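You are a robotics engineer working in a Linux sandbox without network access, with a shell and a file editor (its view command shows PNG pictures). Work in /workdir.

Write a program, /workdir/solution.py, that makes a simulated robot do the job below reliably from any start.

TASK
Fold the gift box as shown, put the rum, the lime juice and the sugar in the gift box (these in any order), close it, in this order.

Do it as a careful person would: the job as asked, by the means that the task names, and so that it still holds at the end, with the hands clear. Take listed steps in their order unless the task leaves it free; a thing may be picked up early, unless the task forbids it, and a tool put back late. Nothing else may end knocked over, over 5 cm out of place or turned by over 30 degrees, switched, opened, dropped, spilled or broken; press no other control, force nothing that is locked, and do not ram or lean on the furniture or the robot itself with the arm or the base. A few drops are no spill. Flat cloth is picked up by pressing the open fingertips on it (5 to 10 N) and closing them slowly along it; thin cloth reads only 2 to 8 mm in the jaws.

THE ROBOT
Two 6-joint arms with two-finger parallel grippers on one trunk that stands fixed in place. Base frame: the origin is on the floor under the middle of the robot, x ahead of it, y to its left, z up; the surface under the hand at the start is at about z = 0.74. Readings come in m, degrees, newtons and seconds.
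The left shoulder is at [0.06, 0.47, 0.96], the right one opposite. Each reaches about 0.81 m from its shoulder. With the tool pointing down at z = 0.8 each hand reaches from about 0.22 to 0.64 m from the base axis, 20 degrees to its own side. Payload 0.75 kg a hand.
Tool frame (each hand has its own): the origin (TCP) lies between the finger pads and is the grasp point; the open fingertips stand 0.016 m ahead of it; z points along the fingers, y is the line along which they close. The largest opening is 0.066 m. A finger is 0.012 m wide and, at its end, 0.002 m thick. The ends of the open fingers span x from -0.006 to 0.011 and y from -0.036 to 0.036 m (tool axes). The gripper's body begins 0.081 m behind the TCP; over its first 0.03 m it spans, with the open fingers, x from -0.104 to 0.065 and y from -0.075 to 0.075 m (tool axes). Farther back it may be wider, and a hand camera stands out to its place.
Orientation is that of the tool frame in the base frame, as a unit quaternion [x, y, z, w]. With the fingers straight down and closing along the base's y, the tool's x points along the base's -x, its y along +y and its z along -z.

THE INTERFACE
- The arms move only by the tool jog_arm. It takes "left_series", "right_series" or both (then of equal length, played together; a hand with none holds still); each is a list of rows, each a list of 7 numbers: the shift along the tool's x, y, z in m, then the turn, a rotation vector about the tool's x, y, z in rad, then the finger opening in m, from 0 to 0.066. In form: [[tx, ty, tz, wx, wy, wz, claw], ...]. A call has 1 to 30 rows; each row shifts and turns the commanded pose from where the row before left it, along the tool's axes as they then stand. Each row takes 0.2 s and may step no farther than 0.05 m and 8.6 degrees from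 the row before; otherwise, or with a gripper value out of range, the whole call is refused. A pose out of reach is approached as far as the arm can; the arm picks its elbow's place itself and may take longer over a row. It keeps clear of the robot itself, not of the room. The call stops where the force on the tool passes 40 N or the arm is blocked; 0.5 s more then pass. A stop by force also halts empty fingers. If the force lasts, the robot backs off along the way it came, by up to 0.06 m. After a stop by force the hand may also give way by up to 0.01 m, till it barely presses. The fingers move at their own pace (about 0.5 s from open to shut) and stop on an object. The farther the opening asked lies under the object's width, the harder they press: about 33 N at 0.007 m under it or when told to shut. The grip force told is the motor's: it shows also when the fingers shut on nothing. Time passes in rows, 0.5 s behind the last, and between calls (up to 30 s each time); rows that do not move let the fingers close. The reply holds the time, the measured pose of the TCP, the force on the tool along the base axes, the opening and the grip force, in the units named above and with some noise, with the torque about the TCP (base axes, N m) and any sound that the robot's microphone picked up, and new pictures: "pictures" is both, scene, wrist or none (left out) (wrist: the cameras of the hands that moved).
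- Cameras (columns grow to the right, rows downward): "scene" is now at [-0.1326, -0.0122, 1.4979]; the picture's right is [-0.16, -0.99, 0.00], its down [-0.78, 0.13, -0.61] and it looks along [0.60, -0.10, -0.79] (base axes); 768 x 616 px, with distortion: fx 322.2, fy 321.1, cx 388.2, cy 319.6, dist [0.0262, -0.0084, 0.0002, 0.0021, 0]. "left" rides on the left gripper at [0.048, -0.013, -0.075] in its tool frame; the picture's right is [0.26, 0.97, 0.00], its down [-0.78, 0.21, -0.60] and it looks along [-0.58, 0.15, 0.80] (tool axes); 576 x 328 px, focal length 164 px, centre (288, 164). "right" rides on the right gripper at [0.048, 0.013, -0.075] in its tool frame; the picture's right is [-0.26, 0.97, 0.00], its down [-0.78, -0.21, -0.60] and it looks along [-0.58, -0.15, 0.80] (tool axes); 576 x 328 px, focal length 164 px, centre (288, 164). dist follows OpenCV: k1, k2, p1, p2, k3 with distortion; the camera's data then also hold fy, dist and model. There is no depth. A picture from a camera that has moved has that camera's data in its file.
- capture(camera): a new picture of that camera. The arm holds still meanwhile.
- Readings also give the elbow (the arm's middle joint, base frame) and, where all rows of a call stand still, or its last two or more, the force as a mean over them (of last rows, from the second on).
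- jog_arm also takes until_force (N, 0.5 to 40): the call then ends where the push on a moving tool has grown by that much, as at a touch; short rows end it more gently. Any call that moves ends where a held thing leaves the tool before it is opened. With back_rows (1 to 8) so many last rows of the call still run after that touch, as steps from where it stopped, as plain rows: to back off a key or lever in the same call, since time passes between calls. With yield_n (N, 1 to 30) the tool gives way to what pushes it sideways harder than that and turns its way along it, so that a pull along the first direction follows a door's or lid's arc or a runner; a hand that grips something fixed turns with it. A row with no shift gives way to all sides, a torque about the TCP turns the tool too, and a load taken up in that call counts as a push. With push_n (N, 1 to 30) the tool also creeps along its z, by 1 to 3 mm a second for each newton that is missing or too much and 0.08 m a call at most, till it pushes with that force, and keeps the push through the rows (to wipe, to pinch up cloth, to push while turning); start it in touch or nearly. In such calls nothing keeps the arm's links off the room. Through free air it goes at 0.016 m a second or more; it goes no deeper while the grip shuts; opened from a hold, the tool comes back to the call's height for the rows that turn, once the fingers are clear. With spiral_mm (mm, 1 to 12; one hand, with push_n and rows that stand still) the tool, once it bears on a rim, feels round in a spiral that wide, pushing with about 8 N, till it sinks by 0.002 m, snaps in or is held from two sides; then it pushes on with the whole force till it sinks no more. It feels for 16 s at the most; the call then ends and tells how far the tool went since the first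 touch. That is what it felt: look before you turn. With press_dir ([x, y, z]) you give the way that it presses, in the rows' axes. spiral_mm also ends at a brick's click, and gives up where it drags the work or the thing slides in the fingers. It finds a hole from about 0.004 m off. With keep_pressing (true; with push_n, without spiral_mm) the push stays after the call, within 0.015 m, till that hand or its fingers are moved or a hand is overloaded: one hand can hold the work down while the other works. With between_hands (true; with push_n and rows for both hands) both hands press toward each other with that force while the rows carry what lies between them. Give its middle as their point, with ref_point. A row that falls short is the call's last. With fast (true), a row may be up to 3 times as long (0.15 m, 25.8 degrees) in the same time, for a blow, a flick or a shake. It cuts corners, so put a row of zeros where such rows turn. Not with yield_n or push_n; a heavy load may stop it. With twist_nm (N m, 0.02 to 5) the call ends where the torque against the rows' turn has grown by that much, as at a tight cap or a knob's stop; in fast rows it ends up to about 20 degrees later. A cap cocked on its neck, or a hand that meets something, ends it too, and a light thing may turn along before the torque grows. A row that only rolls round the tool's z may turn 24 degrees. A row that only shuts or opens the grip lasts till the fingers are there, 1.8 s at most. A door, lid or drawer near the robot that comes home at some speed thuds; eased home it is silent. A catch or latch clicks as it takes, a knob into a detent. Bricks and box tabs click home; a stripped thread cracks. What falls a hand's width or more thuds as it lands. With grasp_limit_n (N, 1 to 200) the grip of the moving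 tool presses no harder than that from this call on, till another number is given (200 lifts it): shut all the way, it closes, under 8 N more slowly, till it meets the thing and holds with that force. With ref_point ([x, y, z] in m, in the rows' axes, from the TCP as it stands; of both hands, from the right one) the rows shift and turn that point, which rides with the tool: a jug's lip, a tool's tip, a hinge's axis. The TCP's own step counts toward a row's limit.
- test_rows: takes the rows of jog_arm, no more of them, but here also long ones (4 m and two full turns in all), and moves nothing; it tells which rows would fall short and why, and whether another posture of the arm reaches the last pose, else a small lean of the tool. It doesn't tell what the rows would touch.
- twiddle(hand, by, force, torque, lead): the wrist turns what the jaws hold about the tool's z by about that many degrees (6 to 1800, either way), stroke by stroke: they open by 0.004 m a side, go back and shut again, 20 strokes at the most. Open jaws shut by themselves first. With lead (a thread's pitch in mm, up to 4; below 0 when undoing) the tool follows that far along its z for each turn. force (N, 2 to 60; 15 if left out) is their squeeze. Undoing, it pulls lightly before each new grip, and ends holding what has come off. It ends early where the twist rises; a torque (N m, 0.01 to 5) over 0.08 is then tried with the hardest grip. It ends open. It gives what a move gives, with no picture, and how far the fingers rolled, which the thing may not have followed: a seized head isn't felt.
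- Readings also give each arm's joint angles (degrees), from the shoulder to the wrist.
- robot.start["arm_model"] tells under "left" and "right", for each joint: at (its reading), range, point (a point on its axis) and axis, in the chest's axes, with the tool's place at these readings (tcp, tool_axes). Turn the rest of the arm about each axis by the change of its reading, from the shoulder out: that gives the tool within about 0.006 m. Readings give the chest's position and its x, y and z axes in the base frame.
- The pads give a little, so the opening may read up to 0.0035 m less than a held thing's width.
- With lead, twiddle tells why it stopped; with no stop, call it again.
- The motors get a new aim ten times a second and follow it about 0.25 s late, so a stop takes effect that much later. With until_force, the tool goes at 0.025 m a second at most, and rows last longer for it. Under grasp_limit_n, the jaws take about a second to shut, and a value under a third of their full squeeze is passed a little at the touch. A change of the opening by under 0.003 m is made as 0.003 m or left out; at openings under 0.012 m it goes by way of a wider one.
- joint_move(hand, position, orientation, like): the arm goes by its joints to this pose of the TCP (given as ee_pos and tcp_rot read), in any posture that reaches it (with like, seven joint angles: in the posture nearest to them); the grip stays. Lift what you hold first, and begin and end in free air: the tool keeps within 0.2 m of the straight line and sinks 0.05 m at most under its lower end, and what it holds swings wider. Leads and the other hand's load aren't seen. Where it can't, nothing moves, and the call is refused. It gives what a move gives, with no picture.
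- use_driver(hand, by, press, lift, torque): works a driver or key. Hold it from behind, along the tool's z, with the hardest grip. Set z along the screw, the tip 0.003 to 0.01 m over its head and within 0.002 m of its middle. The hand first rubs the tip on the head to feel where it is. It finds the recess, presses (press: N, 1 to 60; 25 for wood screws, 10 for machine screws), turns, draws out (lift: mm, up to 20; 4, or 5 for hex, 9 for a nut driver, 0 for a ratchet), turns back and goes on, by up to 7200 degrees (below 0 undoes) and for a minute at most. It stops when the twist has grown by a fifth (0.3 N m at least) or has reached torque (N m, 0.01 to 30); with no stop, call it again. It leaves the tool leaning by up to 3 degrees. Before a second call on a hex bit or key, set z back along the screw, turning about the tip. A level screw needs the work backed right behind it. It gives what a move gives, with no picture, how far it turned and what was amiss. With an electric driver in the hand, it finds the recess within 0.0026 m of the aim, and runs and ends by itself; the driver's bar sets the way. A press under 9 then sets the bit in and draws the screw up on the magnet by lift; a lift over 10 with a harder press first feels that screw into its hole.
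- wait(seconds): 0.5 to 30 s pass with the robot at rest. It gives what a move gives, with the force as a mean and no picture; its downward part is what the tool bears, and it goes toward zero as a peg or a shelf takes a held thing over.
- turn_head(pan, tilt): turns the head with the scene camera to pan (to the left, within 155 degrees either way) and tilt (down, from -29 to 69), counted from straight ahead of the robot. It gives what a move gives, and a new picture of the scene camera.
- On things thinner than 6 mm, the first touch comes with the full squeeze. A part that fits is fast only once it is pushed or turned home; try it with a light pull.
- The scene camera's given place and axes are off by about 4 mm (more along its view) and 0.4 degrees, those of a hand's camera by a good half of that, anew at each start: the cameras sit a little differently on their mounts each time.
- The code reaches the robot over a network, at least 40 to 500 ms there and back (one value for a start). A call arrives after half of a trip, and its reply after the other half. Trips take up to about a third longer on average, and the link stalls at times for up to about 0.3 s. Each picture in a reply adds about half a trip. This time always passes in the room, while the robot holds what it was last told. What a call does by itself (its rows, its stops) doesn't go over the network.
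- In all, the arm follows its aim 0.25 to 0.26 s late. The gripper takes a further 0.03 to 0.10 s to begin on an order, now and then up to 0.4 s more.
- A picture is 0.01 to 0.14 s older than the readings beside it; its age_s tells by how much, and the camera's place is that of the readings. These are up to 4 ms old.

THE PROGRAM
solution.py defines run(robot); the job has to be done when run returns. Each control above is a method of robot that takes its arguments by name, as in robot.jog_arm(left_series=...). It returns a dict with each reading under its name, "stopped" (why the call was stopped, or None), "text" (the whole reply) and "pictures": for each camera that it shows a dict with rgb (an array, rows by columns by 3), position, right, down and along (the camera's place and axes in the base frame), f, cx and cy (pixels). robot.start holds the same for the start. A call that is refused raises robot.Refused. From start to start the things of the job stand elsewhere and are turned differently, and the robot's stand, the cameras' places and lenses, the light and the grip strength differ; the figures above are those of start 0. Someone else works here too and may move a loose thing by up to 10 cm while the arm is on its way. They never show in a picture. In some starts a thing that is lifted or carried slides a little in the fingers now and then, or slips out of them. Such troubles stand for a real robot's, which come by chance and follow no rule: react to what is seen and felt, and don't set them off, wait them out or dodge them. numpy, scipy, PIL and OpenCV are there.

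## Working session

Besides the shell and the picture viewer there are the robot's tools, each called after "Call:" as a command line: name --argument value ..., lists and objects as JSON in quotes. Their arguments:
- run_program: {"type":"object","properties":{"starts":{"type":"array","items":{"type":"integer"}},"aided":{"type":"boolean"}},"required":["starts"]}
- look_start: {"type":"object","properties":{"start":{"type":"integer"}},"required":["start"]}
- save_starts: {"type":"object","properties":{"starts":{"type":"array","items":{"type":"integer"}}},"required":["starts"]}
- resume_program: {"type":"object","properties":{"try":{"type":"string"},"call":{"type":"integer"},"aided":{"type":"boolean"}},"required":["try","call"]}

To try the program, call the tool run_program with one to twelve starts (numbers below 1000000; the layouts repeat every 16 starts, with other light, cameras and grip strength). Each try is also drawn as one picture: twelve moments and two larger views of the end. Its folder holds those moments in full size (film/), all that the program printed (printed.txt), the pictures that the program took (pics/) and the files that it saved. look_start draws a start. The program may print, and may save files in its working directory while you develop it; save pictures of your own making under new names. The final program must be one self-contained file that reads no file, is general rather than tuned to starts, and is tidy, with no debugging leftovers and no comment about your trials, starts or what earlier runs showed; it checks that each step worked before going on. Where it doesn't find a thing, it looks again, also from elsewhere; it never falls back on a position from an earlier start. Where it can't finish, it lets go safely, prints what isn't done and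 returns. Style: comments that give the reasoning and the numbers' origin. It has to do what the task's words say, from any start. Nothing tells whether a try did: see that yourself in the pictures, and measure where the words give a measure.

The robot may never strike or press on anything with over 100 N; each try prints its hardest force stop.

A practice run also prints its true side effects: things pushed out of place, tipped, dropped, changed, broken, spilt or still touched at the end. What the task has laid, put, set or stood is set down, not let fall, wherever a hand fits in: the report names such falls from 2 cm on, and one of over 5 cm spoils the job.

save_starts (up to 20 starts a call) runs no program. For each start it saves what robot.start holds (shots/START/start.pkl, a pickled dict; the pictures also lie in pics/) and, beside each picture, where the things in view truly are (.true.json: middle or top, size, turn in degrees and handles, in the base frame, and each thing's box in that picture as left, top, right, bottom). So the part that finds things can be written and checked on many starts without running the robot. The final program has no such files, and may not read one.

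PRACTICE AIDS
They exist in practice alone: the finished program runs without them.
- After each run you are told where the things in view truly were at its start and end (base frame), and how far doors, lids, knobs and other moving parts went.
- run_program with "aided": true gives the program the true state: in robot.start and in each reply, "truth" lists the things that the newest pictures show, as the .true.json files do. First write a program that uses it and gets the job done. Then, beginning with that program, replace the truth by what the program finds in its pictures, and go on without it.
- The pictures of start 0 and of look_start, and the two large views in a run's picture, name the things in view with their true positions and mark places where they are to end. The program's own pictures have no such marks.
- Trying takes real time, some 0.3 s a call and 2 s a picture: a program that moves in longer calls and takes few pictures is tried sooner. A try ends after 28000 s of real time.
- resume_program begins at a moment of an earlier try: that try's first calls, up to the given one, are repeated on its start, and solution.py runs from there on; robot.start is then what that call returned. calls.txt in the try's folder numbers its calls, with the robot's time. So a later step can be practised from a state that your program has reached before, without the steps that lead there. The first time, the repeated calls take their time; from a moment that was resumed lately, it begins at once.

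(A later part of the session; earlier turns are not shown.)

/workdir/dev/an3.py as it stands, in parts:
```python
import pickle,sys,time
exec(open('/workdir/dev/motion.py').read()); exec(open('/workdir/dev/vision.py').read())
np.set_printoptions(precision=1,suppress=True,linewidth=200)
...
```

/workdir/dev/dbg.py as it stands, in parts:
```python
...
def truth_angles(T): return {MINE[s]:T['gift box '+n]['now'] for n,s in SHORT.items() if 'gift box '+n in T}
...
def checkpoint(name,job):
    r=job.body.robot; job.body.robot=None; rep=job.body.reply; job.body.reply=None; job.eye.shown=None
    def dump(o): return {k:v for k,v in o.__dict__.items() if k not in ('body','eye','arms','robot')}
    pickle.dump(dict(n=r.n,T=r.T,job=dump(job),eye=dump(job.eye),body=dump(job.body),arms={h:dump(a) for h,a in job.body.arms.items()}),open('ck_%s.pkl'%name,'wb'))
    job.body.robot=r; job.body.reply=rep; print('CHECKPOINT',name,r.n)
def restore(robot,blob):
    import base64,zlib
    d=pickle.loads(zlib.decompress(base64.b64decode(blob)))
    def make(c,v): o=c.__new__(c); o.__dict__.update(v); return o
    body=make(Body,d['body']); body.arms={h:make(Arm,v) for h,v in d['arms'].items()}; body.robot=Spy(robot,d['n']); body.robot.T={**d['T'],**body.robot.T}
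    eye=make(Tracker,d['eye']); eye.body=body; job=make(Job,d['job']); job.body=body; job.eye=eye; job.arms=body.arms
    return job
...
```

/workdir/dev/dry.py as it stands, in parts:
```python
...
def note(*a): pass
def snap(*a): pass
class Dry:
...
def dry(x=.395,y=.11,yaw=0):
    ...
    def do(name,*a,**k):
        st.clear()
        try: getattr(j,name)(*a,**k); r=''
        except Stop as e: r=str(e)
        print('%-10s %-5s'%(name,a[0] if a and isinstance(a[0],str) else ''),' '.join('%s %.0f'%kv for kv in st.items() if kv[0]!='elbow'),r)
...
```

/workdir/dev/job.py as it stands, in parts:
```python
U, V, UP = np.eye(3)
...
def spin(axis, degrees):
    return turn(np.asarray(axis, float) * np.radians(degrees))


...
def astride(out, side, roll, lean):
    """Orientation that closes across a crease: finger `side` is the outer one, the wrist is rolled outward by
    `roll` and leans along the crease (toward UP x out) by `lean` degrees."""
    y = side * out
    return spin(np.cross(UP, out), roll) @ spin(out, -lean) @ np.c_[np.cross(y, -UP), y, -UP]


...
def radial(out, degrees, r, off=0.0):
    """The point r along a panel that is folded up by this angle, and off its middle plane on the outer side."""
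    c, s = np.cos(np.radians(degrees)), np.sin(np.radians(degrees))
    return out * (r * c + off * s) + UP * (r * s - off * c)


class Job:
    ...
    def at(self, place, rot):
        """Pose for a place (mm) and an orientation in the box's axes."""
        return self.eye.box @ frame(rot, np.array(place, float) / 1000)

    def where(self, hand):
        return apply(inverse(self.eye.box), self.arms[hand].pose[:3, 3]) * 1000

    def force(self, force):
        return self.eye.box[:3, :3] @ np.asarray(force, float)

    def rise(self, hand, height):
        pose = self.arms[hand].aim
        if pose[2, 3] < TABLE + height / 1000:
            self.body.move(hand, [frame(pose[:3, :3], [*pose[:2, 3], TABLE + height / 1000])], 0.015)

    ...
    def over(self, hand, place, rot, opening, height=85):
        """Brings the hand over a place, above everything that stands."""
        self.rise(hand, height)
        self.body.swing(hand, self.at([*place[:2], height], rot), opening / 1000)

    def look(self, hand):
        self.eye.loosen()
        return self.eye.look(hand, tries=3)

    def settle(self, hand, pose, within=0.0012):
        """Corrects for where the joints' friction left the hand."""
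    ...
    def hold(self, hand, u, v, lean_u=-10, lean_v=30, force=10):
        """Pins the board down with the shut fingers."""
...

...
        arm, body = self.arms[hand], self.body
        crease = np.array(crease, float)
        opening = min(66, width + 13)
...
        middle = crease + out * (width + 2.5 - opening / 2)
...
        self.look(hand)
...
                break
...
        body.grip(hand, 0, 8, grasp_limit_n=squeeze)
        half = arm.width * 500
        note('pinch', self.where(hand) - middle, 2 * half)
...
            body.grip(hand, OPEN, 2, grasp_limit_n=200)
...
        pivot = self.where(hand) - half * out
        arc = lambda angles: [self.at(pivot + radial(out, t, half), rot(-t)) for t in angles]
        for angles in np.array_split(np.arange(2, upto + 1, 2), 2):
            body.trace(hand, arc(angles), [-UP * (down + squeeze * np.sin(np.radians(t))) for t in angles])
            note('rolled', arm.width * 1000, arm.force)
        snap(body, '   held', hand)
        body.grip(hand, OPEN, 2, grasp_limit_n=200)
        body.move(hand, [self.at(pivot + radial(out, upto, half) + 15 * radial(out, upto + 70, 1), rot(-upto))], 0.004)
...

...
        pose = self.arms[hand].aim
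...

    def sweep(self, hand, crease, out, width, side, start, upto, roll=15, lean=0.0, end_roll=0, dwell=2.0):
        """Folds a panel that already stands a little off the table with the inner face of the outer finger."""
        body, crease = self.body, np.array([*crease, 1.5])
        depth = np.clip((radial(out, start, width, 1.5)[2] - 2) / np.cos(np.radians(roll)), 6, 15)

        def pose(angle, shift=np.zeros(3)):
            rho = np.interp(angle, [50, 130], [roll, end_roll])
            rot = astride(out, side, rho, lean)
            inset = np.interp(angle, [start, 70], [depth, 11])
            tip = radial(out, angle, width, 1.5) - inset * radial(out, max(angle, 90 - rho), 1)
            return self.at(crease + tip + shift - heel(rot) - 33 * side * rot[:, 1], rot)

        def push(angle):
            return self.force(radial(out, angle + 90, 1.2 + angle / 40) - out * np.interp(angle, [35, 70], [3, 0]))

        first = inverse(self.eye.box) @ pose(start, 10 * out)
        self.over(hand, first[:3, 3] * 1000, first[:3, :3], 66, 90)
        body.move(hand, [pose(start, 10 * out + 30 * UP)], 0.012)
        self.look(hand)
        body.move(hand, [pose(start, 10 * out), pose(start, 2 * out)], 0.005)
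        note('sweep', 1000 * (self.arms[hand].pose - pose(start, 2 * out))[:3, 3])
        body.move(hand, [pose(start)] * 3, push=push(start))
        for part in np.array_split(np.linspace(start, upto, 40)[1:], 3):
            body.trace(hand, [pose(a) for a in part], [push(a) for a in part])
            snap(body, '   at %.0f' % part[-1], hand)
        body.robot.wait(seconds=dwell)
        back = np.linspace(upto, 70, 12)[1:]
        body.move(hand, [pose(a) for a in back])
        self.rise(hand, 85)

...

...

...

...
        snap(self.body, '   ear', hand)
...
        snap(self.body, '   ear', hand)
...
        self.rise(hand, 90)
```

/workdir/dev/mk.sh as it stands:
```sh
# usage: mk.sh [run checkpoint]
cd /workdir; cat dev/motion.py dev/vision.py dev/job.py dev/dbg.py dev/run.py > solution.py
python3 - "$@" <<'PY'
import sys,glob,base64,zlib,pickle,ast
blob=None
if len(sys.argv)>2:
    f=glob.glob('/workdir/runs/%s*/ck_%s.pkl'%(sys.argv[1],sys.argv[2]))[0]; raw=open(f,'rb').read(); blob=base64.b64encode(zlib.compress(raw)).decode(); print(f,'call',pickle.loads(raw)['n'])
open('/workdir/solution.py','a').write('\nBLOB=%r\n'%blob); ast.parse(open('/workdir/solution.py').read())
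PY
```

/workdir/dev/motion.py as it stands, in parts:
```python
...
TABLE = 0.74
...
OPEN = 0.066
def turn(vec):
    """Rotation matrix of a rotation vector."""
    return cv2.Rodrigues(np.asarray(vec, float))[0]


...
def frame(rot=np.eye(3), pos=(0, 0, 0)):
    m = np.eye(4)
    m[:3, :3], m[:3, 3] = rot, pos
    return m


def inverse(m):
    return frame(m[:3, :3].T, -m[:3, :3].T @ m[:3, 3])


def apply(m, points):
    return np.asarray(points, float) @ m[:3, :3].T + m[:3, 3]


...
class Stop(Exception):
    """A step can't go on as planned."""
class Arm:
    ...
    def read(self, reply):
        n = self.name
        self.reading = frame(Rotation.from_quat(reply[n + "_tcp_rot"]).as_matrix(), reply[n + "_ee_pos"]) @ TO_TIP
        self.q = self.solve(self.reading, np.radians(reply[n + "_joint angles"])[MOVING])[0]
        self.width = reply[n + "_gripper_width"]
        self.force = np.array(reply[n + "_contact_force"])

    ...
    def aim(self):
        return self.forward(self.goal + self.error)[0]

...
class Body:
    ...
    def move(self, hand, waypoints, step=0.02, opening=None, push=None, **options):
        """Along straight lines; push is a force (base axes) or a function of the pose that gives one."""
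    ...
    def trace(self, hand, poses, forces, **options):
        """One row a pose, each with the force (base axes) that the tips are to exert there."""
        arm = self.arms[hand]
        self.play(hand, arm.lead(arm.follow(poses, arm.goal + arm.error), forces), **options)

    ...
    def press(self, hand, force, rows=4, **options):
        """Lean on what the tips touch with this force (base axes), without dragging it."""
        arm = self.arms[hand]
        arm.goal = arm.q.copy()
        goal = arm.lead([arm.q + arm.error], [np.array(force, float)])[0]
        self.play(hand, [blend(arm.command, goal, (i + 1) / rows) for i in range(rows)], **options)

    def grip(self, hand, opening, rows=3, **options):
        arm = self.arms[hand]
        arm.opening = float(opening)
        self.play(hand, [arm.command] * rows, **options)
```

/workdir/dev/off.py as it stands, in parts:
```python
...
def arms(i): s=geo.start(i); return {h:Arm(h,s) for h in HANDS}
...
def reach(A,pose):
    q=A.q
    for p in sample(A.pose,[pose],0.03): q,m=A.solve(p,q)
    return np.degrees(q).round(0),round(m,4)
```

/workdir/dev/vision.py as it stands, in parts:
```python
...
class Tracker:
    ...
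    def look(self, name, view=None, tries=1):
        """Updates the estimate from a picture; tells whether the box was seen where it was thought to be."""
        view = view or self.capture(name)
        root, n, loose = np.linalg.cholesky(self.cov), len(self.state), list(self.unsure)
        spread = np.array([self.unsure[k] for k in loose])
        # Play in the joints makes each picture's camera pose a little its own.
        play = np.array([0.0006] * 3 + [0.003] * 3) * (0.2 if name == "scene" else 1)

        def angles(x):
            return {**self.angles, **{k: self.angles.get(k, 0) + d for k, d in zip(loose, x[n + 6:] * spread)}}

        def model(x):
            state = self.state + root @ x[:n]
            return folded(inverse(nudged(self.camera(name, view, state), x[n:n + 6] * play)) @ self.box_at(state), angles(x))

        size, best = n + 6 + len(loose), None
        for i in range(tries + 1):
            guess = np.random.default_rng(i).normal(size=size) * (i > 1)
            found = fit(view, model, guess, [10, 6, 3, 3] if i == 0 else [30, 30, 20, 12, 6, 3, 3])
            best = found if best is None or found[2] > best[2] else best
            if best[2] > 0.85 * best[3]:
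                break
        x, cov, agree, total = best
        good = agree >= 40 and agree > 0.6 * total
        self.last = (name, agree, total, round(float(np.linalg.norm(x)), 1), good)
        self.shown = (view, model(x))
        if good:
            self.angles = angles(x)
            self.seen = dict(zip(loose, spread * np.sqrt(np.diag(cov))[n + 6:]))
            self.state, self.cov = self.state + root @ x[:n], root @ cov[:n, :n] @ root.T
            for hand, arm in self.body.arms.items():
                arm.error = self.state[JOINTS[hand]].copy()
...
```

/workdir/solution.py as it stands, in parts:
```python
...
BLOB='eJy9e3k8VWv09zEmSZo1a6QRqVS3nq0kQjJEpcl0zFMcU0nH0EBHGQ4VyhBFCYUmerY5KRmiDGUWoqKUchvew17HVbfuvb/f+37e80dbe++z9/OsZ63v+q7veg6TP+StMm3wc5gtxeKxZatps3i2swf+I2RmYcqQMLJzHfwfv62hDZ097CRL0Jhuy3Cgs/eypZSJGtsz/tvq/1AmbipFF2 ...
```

View /tmp/a.png

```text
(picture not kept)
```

```bash
cd /workdir; python3 - <<'E'
s=open('/workdir/dev/job.py').read()
a=s.index("    def pinch("); b=s.index("    def sweep(")
s=s[:a]+'''    def pinch(self, hand, crease, out, width, side, squeeze, upto, lean=0.0, down=10, hover=0.7):
        arm, body = self.arms[hand], self.body
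        crease = np.array(crease, float)
        opening = min(66, width + 13)
        level = np.degrees(np.arcsin((3 - hover) / opening))
        middle = crease + out * (width + 2.5 - opening / 2)
        skew, trim = spin(UP, lean * side), 0.0
        rot = lambda roll: spin(np.cross(UP, out), level + trim + roll) @ skew @ astride(out, side, 0, lean)
        self.over(hand, middle, rot(0), opening, 75)
        body.move(hand, [self.at(middle + 30 * UP, rot(0))], 0.012, grasp_limit_n=200)
        self.look(hand)
        self.settle(hand, self.at(middle + 9 * UP, rot(0)))
        body.move(hand, [frame(pos=[0, 0, TABLE + 0.002 - arm.aim[2, 3]]) @ arm.aim], 0.003, push=-3 * UP)
        for _ in range(4):
            body.move(hand, [self.at([*self.where(hand)[:2], 2], rot(0))] * 3, push=-down * UP)
            miss = level + np.degrees(np.arcsin(side * arm.pose[2, 1]))
            note('set', self.where(hand) - middle, miss)
            if abs(miss) < 0.25:
                break
            trim += miss
        body.grip(hand, 0, 8, grasp_limit_n=squeeze)
        half = arm.width * 500
        note('pinch', self.where(hand) - middle, 2 * half)
        if 2 * half < width - 4:
            body.grip(hand, OPEN, 2, grasp_limit_n=200)
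            raise Stop("slipped")
        pivot = self.where(hand) - half * out
        arc = lambda angles: [self.at(pivot + radial(out, t, half), rot(-t)) for t in angles]
        for angles in np.array_split(np.arange(2, upto + 1, 2), 2):
            body.trace(hand, arc(angles), [-UP * (down + squeeze * np.sin(np.radians(t))) for t in angles])
            note('rolled', arm.width * 1000, arm.force)
        snap(body, '   held', hand)
        body.grip(hand, OPEN, 2, grasp_limit_n=200)
        body.move(hand, [self.at(pivot + radial(out, upto, half) + 15 * radial(out, upto + 70, 1), rot(-upto))], 0.004)
        self.back_up(hand, 70)

    def back_up(self, hand, height):
        """Rises and rights the hand, which a leaning arm at full stretch needs to stay in reach."""
        pose = self.arms[hand].aim
        upright = turn(0.4 * np.cross(pose[:3, 2], -UP)) @ pose[:3, :3]
        self.body.move(hand, [frame(upright, [*pose[:2, 3], TABLE + height / 1000])], 0.012)

'''+s[b:]
a=s.index("    def tuck_ear(")
s=s[:a]+'''    def tuck_ear(self, hand, su, sv, upto=140, roll=10, lean=22):
        """Swings an ear of a standing side inward with the inner face of the outer finger."""
        out, side = su * U, -su * sv
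        rot = astride(out, side, roll, su * sv * lean)
        corner = 11 * rot[:, 0] + 33 * side * rot[:, 1]

        def pose(inward, ahead):
            return self.at(np.array([su * (91.5 - inward), sv * (93.1 + ahead), 17]) - corner, rot)

        def arc(angles):
            return [pose(34 * np.sin(a) - 1.5 * np.cos(a), 34 * np.cos(a) + 1.5 * np.sin(a)) for a in np.radians(angles)]

        first = pose(-52, 24)
        self.over(hand, (inverse(self.eye.box) @ first)[:3, 3] * 1000, rot, 66, 90)
        self.body.move(hand, [first], 0.012)
        self.body.move(hand, [pose(-8, 30)] + arc(np.linspace(0, 60, 9)), 0.006)
        snap(self.body, '   ear', hand)
        self.body.move(hand, arc(np.linspace(60, upto, 12)[1:]))
        snap(self.body, '   ear', hand)
        self.body.move(hand, arc(np.linspace(upto, 55, 7)[1:]))
        self.rise(hand, 90)
'''
open('/workdir/dev/job.py','w').write(s)
E
cat > /tmp/t.py <<'E'
exec(open('/workdir/dev/dry.py').read())
for x,y in ((.375,.095),):
    print(y); j=dry(x,y); do=j.do
    do('pinch','left',[112,93.1,0],V,58.4,-1,8,40,lean=2)
    do('pinch','left',[91.5,110,0],U,52,1,6,44)
    do('hold','right',10,-60)
    do('sweep','left',[91.5,50],U,53.2,-1,17,160,roll=10,lean=20)
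    do('tuck_ear','left',1,1); print(j.arms['left'].pose[:3,:3]); do('tuck_ear','left',-1,1);print(j.arms['left'].pose[:3,:3])
    do('park','right'); do('hold','left',0,60)
    do('tuck_ear','right',1,-1); print(j.arms['right'].pose[:3,:3]); do('tuck_ear','right',-1,-1)
E
python3 /tmp/t.py
cat > dev/run.py <<'E'
def run(robot):
    j=restore(robot,BLOB); b=j.body
    try:
        j.pinch('left',[112,93.1,0],V,58.4,-1,8,40,lean=2)
        snap(b)
        j.pinch('left',[91.5,110,0],U,52,1,6,44)
        snap(b); checkpoint('side',j)
        assert b.robot.T['gift box']['centre'][2]<0.744
        j.hold('right',-10,-60)
        j.sweep('left',[91.5,50],U,53.2,-1,truth_angles(b.robot.T)['far side'],152,roll=10,lean=20,dwell=0.5)
        snap(b); checkpoint('side2',j)
        for su in (1,-1):
            j.tuck_ear('left',su,1); snap(b)
        checkpoint('ears',j)
    except Stop as e: print(e); j.rise('left',60)
    snap(b)
E
sh dev/mk.sh 043 slid
```

```text
0.095
pinch      left  hands 403 table 52 plate 176 -card -499 straight 46 J5 50 limit 6 
pinch      left  hands 438 table 45 plate 113 -card -511 straight 60 J5 24 limit 21 
hold       right hands 45 table 48 plate 142 -card -437 straight 79 J5 25 limit 21 
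sweep      left  hands 52 table 59 plate 144 -card -535 straight 66 J5 33 limit 18 
tuck_ear   left  hands 99 table 62 plate 165 -card -523 straight 81 J5 46 limit 26 
[[ 0.1 -1.  -0.2]
 [-0.9  0.  -0.4]
 [ 0.4  0.2 -0.9]]
tuck_ear   left  hands 99 table 62 plate -0 -card -403 straight 103 J5 9 limit 33 
[[-0.1 -1.   0.2]
 [-0.9 -0.  -0.4]
 [ 0.4 -0.2 -0.9]]
park       right hands 144 table 61 plate 142 -card -429 straight 78 J5 26 limit 23 
hold       left  hands 496 table 48 plate 79 -card -427 straight 118 J5 19 limit 39 
tuck_ear   right hands 100 table 62 plate 165 -card -523 straight 41 J5 54 limit 7 
[[ 0.1  1.  -0.2]
 [ 0.9  0.   0.4]
 [ 0.4 -0.2 -0.9]]
tuck_ear   right hands 98 table 62 plate -0 -card -403 straight 70 J5 15 limit 24 
/workdir/runs/043_start9/ck_slid.pkl call 98
```

Call:
resume_program --try "043_start9" --call 98 --aided true

```text
start 9: the program ran to its end; ended at 228 s after 13 calls; force stops 0; side effects: none; picture: runs/044_start9/film.png
truly, at the start (base frame, m): gift box middle [0.406, 0.096, 0.741], turned 180.0 degrees; rum middle [0.667, 0.404, 0.751], turned 123.0 degrees; gift box inside top [0.405, 0.094, 0.743], turned 180.0 degrees; lime juice middle [0.609, -0.444, 0.75], turned 69.0 degrees; sugar middle [0.325, -0.393, 0.751], turned -136.0 degrees; gift box front wall middle [0.406, 0.219, 0.741], turned to -0.0 degrees (shut 90.0, open 0.0); gift box wall top middle [0.407, 0.249, 0.741], turned to -0.0 degrees (shut 90.0, open 0.0); gift box right front ear middle [0.288, 0.219, 0.741], turned to -0.0 degrees (shut 90.0, open 0.0); gift box inner wall middle [0.407, 0.278, 0.741], turned to -0.0 degrees (shut 90.0, open 0.0); gift box right side middle [0.287, 0.097, 0.741], turned to 0.0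 degrees (shut 90.0, open 0.0); gift box left front ear middle [0.524, 0.217, 0.741], turned to -0.0 degrees (shut 90.0, open 0.0); gift box right lid wing middle [0.296, -0.148, 0.741], turned to 0.0 degrees (shut 90.0, open 0.0); gift box left side middle [0.524, 0.095, 0.741], turned to 0.0 degrees (shut 90.0, open 0.0); gift box lid middle [0.404, -0.145, 0.741], turned to 0.0 degrees (shut 90.0, open 0.0); gift box right back ear middle [0.287, -0.026, 0.741], turned to 0.0 degrees (shut 90.0, open 0.0); gift box back wall middle [0.405, -0.027, 0.741], turned to -0.0 degrees (shut 90.0, open 0.0)
truly, at the end (base frame, m): gift box middle [0.371, 0.079, 0.742], turned 176.0 degrees; rum middle [0.667, 0.404, 0.751], turned 123.0 degrees; gift box inside top [0.371, 0.077, 0.743], turned 176.0 degrees; lime juice middle [0.609, -0.444, 0.75], turned 69.0 degrees; sugar middle [0.325, -0.393, 0.751], turned -136.0 degrees; gift box left front ear middle [0.497, 0.193, 0.742], turned to 0.2 degrees (shut 90.0, open 0.0); gift box wall top middle [0.381, 0.232, 0.742], turned to 0.5 degrees (shut 90.0, open 0.0); gift box front wall middle [0.379, 0.202, 0.742], turned to -0.0 degrees (shut 90.0, open 0.0); gift box inner wall middle [0.383, 0.261, 0.742], turned to 0.2 degrees (shut 90.0, open 0.0); gift box left side middle [0.489, 0.071, 0.742], turned to -0.0 degrees (shut 90.0, open 0.0); leaflet middle [0.68, 0.092, 0.873], turned -84.0 degrees; gift box right front ear middle [0.269, 0.203, 0.767], turned to -36.8 degrees (shut 90.0, open 0.0); gift box right side middle [0.279, 0.085, 0.768], turned to 87.7 degrees (shut 90.0, open 0.0); gift box left back ear middle [0.48, -0.051, 0.742], turned to 1.0 degrees (shut 90.0, open 0.0); gift box lid flap middle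 [0.347, -0.275, 0.742], turned to 0.1 degrees (shut 90.0, open 0.0); gift box back wall middle [0.363, -0.044, 0.742], turned to -0.0 degrees (shut 90.0, open 0.0)
truly, parts that move: gift box front wall turns from 90 (shut) to 0 (open) degrees: -0 at the start, -0.1 to -0 on the way, -0 at the end; gift box wall top turns from 90 (shut) to 0 (open) degrees: -0 at the start, -0 to 0.5 on the way, 0.5 at the end; gift box right front ear turns from 90 (shut) to 0 (open) degrees: -0 at the start, -36.8 to -0 on the way, -36.8 at the end; gift box inner wall turns from 90 (shut) to 0 (open) degrees: -0 at the start, -0 to 0.2 on the way, 0.2 at the end; gift box right side turns from 90 (shut) to 0 (open) degrees: 0 at the start, 0 to 88.2 on the way, 87.7 at the end; gift box left front ear turns from 90 (shut) to 0 (open) degrees: -0 at the start, -0.5 to 0.3 on the way, 0.2 at the end; gift box right lid wing turns from 90 (shut) to 0 (open) degrees: 0 at the start, 0 to 0.1 on the way, 0.1 at the end; gift box left side turns from 90 (shut) to 0 (open) degrees: 0 at the start, 0 to 0.1 on the way, -0 at the end
   look ('left', 84, 194, 1.0, False) err [2.8 2.8] 0.8
   set [-1.   0.4  1.8] 0.4
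   set [-1.3  0.5  2.3] -0.1
   pinch [ 1.  12.1  1.5] 9.0
slipped
 #111 box [0.371, 0.079, 0.742] 176.0 t0 nFE-37 fBE1 nS88
```

```bash
cd /workdir; cat > dev/run.py <<'E'
def run(robot):
    j=restore(robot,BLOB); b=j.body; h='left'; arm=j.arms[h]
    def tips(side):
        B=inverse(j.eye.box)@arm.pose
        return np.array([apply(B,[0,s*side*arm.width/2,0])[2]*1000 for s in (-1,1)])
    for u,side in ((0,-1),(60,1)):
        mid=np.array([u,40.,0]) if u==0 else np.array([u,40.,0])
    for place,side in (([112,60,0],-1),([112,60,0],1),([-40,0,0],1)):
        place=np.array(place,float)
        j.over(h,place,astride(V,side,0,0),66,60); b.move(h,[j.at(place+30*UP,astride(V,side,0,0))]); j.look(h); print(j.eye.last)
        for roll in (3,-3):
            R=astride(V,side,roll,0)
            b.move(h,[j.at(place+14*UP,R)],0.008); b.move(h,[j.at(place+4.7*UP,R)],0.003,push=-3*UP); o=[tips(side).min()]
            for F in (6,10,14):
                b.move(h,[j.at(place+4.7*UP,R)]*3,push=-F*UP); o+=[tips(side).min(),arm.force[2]]
            note(side,roll,*o)
            b.move(h,[j.at(place+14*UP,R)],0.008)
    j.rise(h,60)
E
sh dev/mk.sh 043 slid
```

```text
/workdir/runs/043_start9/ck_slid.pkl call 98
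```

Call:
resume_program --try "043_start9" --call 98 --aided true

```text
start 9: the program ran to its end; ended at 276 s after 50 calls; force stops 0; side effects: none; picture: runs/045_start9/film.png
truly, at the start (base frame, m): gift box middle [0.406, 0.096, 0.741], turned 180.0 degrees; rum middle [0.667, 0.404, 0.751], turned 123.0 degrees; gift box inside top [0.405, 0.094, 0.743], turned 180.0 degrees; lime juice middle [0.609, -0.444, 0.75], turned 69.0 degrees; sugar middle [0.325, -0.393, 0.751], turned -136.0 degrees; gift box front wall middle [0.406, 0.219, 0.741], turned to -0.0 degrees (shut 90.0, open 0.0); gift box wall top middle [0.407, 0.249, 0.741], turned to -0.0 degrees (shut 90.0, open 0.0); gift box right front ear middle [0.288, 0.219, 0.741], turned to -0.0 degrees (shut 90.0, open 0.0); gift box inner wall middle [0.407, 0.278, 0.741], turned to -0.0 degrees (shut 90.0, open 0.0); gift box right side middle [0.287, 0.097, 0.741], turned to 0.0 degrees (shut 90.0, open 0.0); gift box left front ear middle [0.524, 0.217, 0.741], turned to -0.0 degrees (shut 90.0, open 0.0); gift box right lid wing middle [0.296, -0.148, 0.741], turned to 0.0 degrees (shut 90.0, open 0.0); gift box left side middle [0.524, 0.095, 0.741], turned to 0.0 degrees (shut 90.0, open 0.0); gift box lid middle [0.404, -0.145, 0.741], turned to 0.0 degrees (shut 90.0, open 0.0); gift box right back ear middle [0.287, -0.026, 0.741], turned to 0.0 degrees (shut 90.0, open 0.0); gift box back wall middle [0.405, -0.027, 0.741], turned to -0.0 degrees (shut 90.0, open 0.0)
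truly, at the end (base frame, m): gift box middle [0.375, 0.095, 0.741], turned 179.0 degrees; rum middle [0.667, 0.404, 0.751], turned 123.0 degrees; gift box inside top [0.375, 0.094, 0.743], turned 179.0 degrees; lime juice middle [0.609, -0.444, 0.75], turned 69.0 degrees; sugar middle [0.325, -0.393, 0.751], turned -136.0 degrees; gift box right side middle [0.282, 0.097, 0.768], turned to 87.8 degrees (shut 90.0, open 0.0); gift box right front ear middle [0.268, 0.215, 0.767], turned to -36.8 degrees (shut 90.0, open 0.0); gift box right back ear middle [0.262, -0.019, 0.767], turned to -36.8 degrees (shut 90.0, open 0.0); gift box front wall middle [0.378, 0.218, 0.742], turned to 0.0 degrees (shut 90.0, open 0.0); gift box back wall middle [0.372, -0.028, 0.742], turned to 0.1 degrees (shut 90.0, open 0.0); gift box wall top middle [0.379, 0.248, 0.742], turned to 0.5 degrees (shut 90.0, open 0.0); gift box left side middle [0.493, 0.092, 0.742], turned to 0.0 degrees (shut 90.0, open 0.0); gift box inner wall middle [0.379, 0.278, 0.742], turned to 0.2 degrees (shut 90.0, open 0.0); gift box left front ear middle [0.496, 0.215, 0.742], turned to 0.1 degrees (shut 90.0, open 0.0); gift box left back ear middle [0.49, -0.03, 0.742], turned to 1.1 degrees (shut 90.0, open 0.0); gift box lid middle [0.369, -0.146, 0.742], turned to -0.1 degrees (shut 90.0, open 0.0)
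truly, parts that move: gift box front wall turns from 90 (shut) to 0 (open) degrees: -0 at the start, -0 to 0.1 on the way, 0 at the end; gift box wall top turns from 90 (shut) to 0 (open) degrees: -0 at the start, -0 to 0.5 on the way, 0.5 at the end; gift box right front ear turns from 90 (shut) to 0 (open) degrees: -0 at the start, -36.8 to -0 on the way, -36.8 at the end; gift box inner wall turns from 90 (shut) to 0 (open) degrees: -0 at the start, -0 to 0.2 on the way, 0.2 at the end; gift box right side turns from 90 (shut) to 0 (open) degrees: 0 at the start, 0 to 87.8 on the way, 87.8 at the end; gift box left front ear turns from 90 (shut) to 0 (open) degrees: -0 at the start, -0 to 0.3 on the way, 0.1 at the end; gift box right lid wing turns from 90 (shut) to 0 (open) degrees: 0 at the start, 0 to 0 on the way, 0 at the end; gift box left side turns from 90 (shut) to 0 (open) degrees: 0 at the start, 0 to 0.1 on the way, 0 at the end
   look ('left', 156, 237, 0.8, True) err [1.9 5.2] 0.9
('left', 156, 237, 0.8, True)
   -1 3 1.6 1.3 16.6 1.2 22.5 1.0 27.2
   -1 -3 1.7 1.6 13.3 1.4 19.2 1.3 22.7
   look ('left', 53, 75, 0.5, True) err [1.4 3.8] 0.7
('left', 53, 75, 0.5, True)
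   1 3 1.3 1.2 17.2 1.0 23.8 0.9 27.8
   1 -3 1.5 1.4 16.6 1.3 22.6 1.2 25.1
   look ('left', 110, 137, 0.7, True) err [2.2 3.7] -0.3
('left', 110, 137, 0.7, True)
   1 3 2.3 2.2 19.3 2.2 20.6 1.9 31.8
   1 -3 2.2 2.1 19.0 2.0 24.6 1.9 30.2
```

```bash
cd /workdir; python3 - <<'E'
s=open('/workdir/dev/job.py').read()
s=s.replace("body.move(hand, [self.at(middle + 30 * UP, rot(0))], 0.012, grasp_limit_n=200)","body.move(hand, [self.at(middle + 18 * out + 32 * UP, rot(0))], 0.012, grasp_limit_n=200)")
s=s.replace("        self.settle(hand, self.at(middle + 9 * UP, rot(0)))","        body.move(hand, [self.at(middle + 24 * UP, rot(0))], 0.008)\n        self.settle(hand, self.at(middle + 9 * UP, rot(0)))")
s=s.replace("hover=0.7","hover=0.5")
s=s.replace("body.move(hand, [self.at([*self.where(hand)[:2], 2], rot(0))] * 3, push=-down * UP)","body.move(hand, [self.at(self.where(hand), rot(0))] * 2, push=-down * UP)\n            body.press(hand, -down * UP, 1)")
open('/workdir/dev/job.py','w').write(s)
s=open('/workdir/dev/motion.py').read()
s=s.replace('''        arm.goal = arm.q.copy()
        goal = arm.lead''','''        arm.goal, arm.load = arm.q.copy(), np.zeros(6)
        goal = arm.lead''')
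open('/workdir/dev/motion.py','w').write(s)
s=open('/workdir/dev/vision.py').read()
s=s.replace("play = np.array([0.0006] * 3 + [0.003] * 3)","play = np.array([0.0007] * 3 + [0.003] * 3)")
s=s.replace("good = agree >= 40 and agree > 0.6 * total","good = agree >= 40 and agree > 0.4 * total")
open('/workdir/dev/vision.py','w').write(s)
E
cat > dev/run.py <<'E'
def run(robot):
    j=restore(robot,BLOB); b=j.body
    try:
        j.pinch('left',[112,93.1,0],V,58.4,-1,8,40,lean=2)
        snap(b)
        j.pinch('left',[91.5,110,0],U,52,1,6,44)
        snap(b); checkpoint('side',j)
        assert b.robot.T['gift box']['centre'][2]<0.744
        j.hold('right',-10,-60)
        j.sweep('left',[91.5,50],U,53.2,-1,truth_angles(b.robot.T)['far side'],152,roll=10,lean=20,dwell=0.5)
        snap(b); checkpoint('side2',j)
        for su in (1,-1):
            j.tuck_ear('left',su,1); snap(b)
        checkpoint('ears',j)
    except Stop as e: print(e); j.rise('left',60)
    snap(b)
E
sh dev/mk.sh 043 slid
```

```text
/workdir/runs/043_start9/ck_slid.pkl call 98
```

Call:
resume_program --try "043_start9" --call 98 --aided true

```text
start 9: the program ran to its end; ended at 337 s after 78 calls; force stops 0; side effects: kit box is still touched; picture: runs/046_start9/film.png
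truly, at the start (base frame, m): gift box middle [0.406, 0.096, 0.741], turned 180.0 degrees; rum middle [0.667, 0.404, 0.751], turned 123.0 degrees; gift box inside top [0.405, 0.094, 0.743], turned 180.0 degrees; lime juice middle [0.609, -0.444, 0.75], turned 69.0 degrees; sugar middle [0.325, -0.393, 0.751], turned -136.0 degrees; gift box front wall middle [0.406, 0.219, 0.741], turned to -0.0 degrees (shut 90.0, open 0.0); gift box wall top middle [0.407, 0.249, 0.741], turned to -0.0 degrees (shut 90.0, open 0.0); gift box right front ear middle [0.288, 0.219, 0.741], turned to -0.0 degrees (shut 90.0, open 0.0); gift box inner wall middle [0.407, 0.278, 0.741], turned to -0.0 degrees (shut 90.0, open 0.0); gift box right side middle [0.287, 0.097, 0.741], turned to 0.0 degrees (shut 90.0, open 0.0); gift box left front ear middle [0.524, 0.217, 0.741], turned to -0.0 degrees (shut 90.0, open 0.0); gift box right lid wing middle [0.296, -0.148, 0.741], turned to 0.0 degrees (shut 90.0, open 0.0); gift box left side middle [0.524, 0.095, 0.741], turned to 0.0 degrees (shut 90.0, open 0.0); gift box lid middle [0.404, -0.145, 0.741], turned to 0.0 degrees (shut 90.0, open 0.0); gift box right back ear middle [0.287, -0.026, 0.741], turned to 0.0 degrees (shut 90.0, open 0.0); gift box back wall middle [0.405, -0.027, 0.741], turned to -0.0 degrees (shut 90.0, open 0.0)
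truly, at the end (base frame, m): gift box middle [0.359, 0.094, 0.741], turned -177.0 degrees; rum middle [0.667, 0.404, 0.751], turned 123.0 degrees; gift box inside top [0.359, 0.092, 0.743], turned -177.0 degrees; lime juice middle [0.609, -0.444, 0.75], turned 69.0 degrees; sugar middle [0.325, -0.393, 0.751], turned -136.0 degrees; gift box back wall middle [0.365, -0.029, 0.741], turned to 0.1 degrees (shut 90.0, open 0.0); gift box right front ear middle [0.243, 0.205, 0.767], turned to -36.5 degrees (shut 90.0, open 0.0); gift box wall top middle [0.351, 0.247, 0.742], turned to 1.3 degrees (shut 90.0, open 0.0); gift box inner wall middle [0.35, 0.276, 0.743], turned to 0.8 degrees (shut 90.0, open 0.0); gift box front wall middle [0.353, 0.217, 0.741], turned to -0.0 degrees (shut 90.0, open 0.0); gift box right side middle [0.266, 0.089, 0.768], turned to 87.4 degrees (shut 90.0, open 0.0); gift box left back ear middle [0.472, -0.023, 0.763], turned to -1.3 degrees (shut 90.0, open 0.0); gift box left side middle [0.465, 0.099, 0.763], turned to 54.6 degrees (shut 90.0, open 0.0); gift box right back ear middle [0.254, -0.028, 0.767], turned to -36.7 degrees (shut 90.0, open 0.0); gift box left front ear middle [0.437, 0.199, 0.779], turned to 74.3 degrees (shut 90.0, open 0.0); gift box lid middle [0.37, -0.147, 0.742], turned to -0.1 degrees (shut 90.0, open 0.0)
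truly, parts that move: gift box front wall turns from 90 (shut) to 0 (open) degrees: -0 at the start, -7.6 to 0.1 on the way, -0 at the end; gift box wall top turns from 90 (shut) to 0 (open) degrees: -0 at the start, -0 to 5.7 on the way, 1.3 at the end; gift box right front ear turns from 90 (shut) to 0 (open) degrees: -0 at the start, -36.8 to -0 on the way, -36.5 at the end; gift box inner wall turns from 90 (shut) to 0 (open) degrees: -0 at the start, -0 to 0.8 on the way, 0.8 at the end; gift box right side turns from 90 (shut) to 0 (open) degrees: 0 at the start, 0 to 87.8 on the way, 87.4 at the end; gift box left front ear turns from 90 (shut) to 0 (open) degrees: -0 at the start, -0 to 145.3 on the way, 74.3 at the end; gift box right lid wing turns from 90 (shut) to 0 (open) degrees: 0 at the start, 0 to 0 on the way, 0 at the end; gift box left side turns from 90 (shut) to 0 (open) degrees: 0 at the start, -0.1 to 118.8 on the way, 54.6 at the end
   look ('left', 131, 191, 0.7, True) err [1.9 3.1] 1.0
   set [-3.2  1.3 -0.1] -0.1
   pinch [-3.3  1.3 -0. ] 64.4
   rolled 63.3 [-11.6   8.8  22.1]
   rolled 59.9 [-16.   14.8  27.4]
   held #113 box [0.376, 0.096, 0.742] 178.0 t0 fFE43 nFE-37 fBE1 nS88
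 #117 box [0.377, 0.094, 0.742] 178.0 t0 fFE18 nFE-37 fBE1 nS88
   look ('left', 155, 164, 0.8, True) err [1.2 6.1] 0.6
   set [-4.   1.6  0.2] 0.2
   pinch [-4.7  1.6  0.2] 64.4
   rolled 61.0 [10.9 -6.9 -1.6]
   rolled 28.8 [-1.5 -0.4 17.6]
   held #131 box [0.368, 0.094, 0.742] -179.0 t0 fFE18 nFE-36 fBE1 fS4 nS88
 #135 box [0.364, 0.094, 0.742] -179.0 t0 fFE18 nFE-36 fBE1 fS4 nS88
CHECKPOINT side 135
   hold [-1.4  0.7 -1.7] [ 2.5  5.  15.8]
   look ('left', 76, 113, 3.8, True) err [3.3 2.9] 0.3
   sweep [ 0.9 -0.6 -0.1]
   at 54 #148 box [0.36, 0.094, 0.741] -178.0 t0 fFE18 fBE1 nBE-37 fS46 nS87
   at 103 #150 box [0.36, 0.094, 0.741] -178.0 t0 fFE18 nFE-36 fBE1 nBE-37 fS93 nS87
   at 152 #152 box [0.36, 0.094, 0.744] -178.0 t1 FW-7 WT5 fFE17 nFE-36 nBE-37 fS115 nS87 BW1
 #156 box [0.359, 0.094, 0.741] -177.0 t0 WT1 IW1 fFE15 fBE-1 nBE-37 fS64 nS87
CHECKPOINT side2 156
   ear #161 box [0.359, 0.094, 0.741] -177.0 t0 WT1 IW1 fFE53 nFE-36 fBE-1 nBE-37 fS65 nS87
   ear #163 box [0.359, 0.094, 0.741] -177.0 t0 WT1 IW1 fFE145 nFE-36 fBE-1 nBE-37 fS54 nS87
 #166 box [0.359, 0.094, 0.741] -177.0 t0 WT1 IW1 fFE74 nFE-36 fBE-1 nBE-37 fS55 nS87
row 5 (row 5: the arm would meet the robot's body; short by 0.009 m and 1.0 degrees)
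row 1 (row 1: the arm would meet the robot's body; short by 0.017 m and 3.0 degrees)
   ear #170 box [0.359, 0.094, 0.741] -177.0 t0 WT1 IW1 fFE74 nFE-36 fBE-1 nBE-37 fS55 nS87
row 1 (row 1: the arm would meet the robot's body; short by 0.028 m and 2.0 degrees)
   ear #172 box [0.359, 0.094, 0.741] -177.0 t0 WT1 IW1 fFE74 nFE-36 fBE-1 nBE-37 fS55 nS87
 #175 box [0.359, 0.094, 0.741] -177.0 t0 WT1 IW1 fFE74 nFE-36 fBE-1 nBE-37 fS55 nS87
CHECKPOINT ears 175
 #176 box [0.359, 0.094, 0.741] -177.0 t0 WT1 IW1 fFE74 nFE-36 fBE-1 nBE-37 fS55 nS87
```

```bash
cd /workdir; ls runs/046*/pics | grep png | tr '\n' ' '; ls runs/042*/pics | grep png | tr '\n' ' '; cat > dev/pick.py <<'E'
import sys,glob
from PIL import Image,ImageDraw
# usage: pick.py cols run:idx run:idx ...
cols=int(sys.argv[1]); ims=[]
for a in sys.argv[2:]:
    r,i=a.split(':'); f=glob.glob('/workdir/runs/%s*/pics/%s_*.png'%(r,i))[0]; im=Image.open(f).convert('RGB')
    im=im.crop((180,220,600,460)).resize((576,328),Image.LANCZOS) if 'scene' in f else im.rotate(180)
    ImageDraw.Draw(im).text((3,3),a,fill=(255,0,0),font_size=16); ims.append(im)
W=Image.new('RGB',(576*cols,328*((len(ims)+cols-1)//cols)))
for k,im in enumerate(ims): W.paste(im,(576*(k%cols),328*(k//cols)))
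W.save('/tmp/a.png')
E
```

```text
129_scene.png 134_left.png 146_left.png 150_scene.png 154_left.png 166_left.png 170_scene.png 180_left.png 184_left.png 187_left.png 189_left.png 193_scene.png 198_left.png 200_left.png 203_scene.png 207_left.png 209_left.png 212_scene.png 213_scene.png 043_scene.png 046_left.png 057_left.png 062_scene.png 067_left.png 077_left.png 081_scene.png 092_left.png 097_left.png 099_left.png 102_left.png 106_scene.png 107_scene.png 
```

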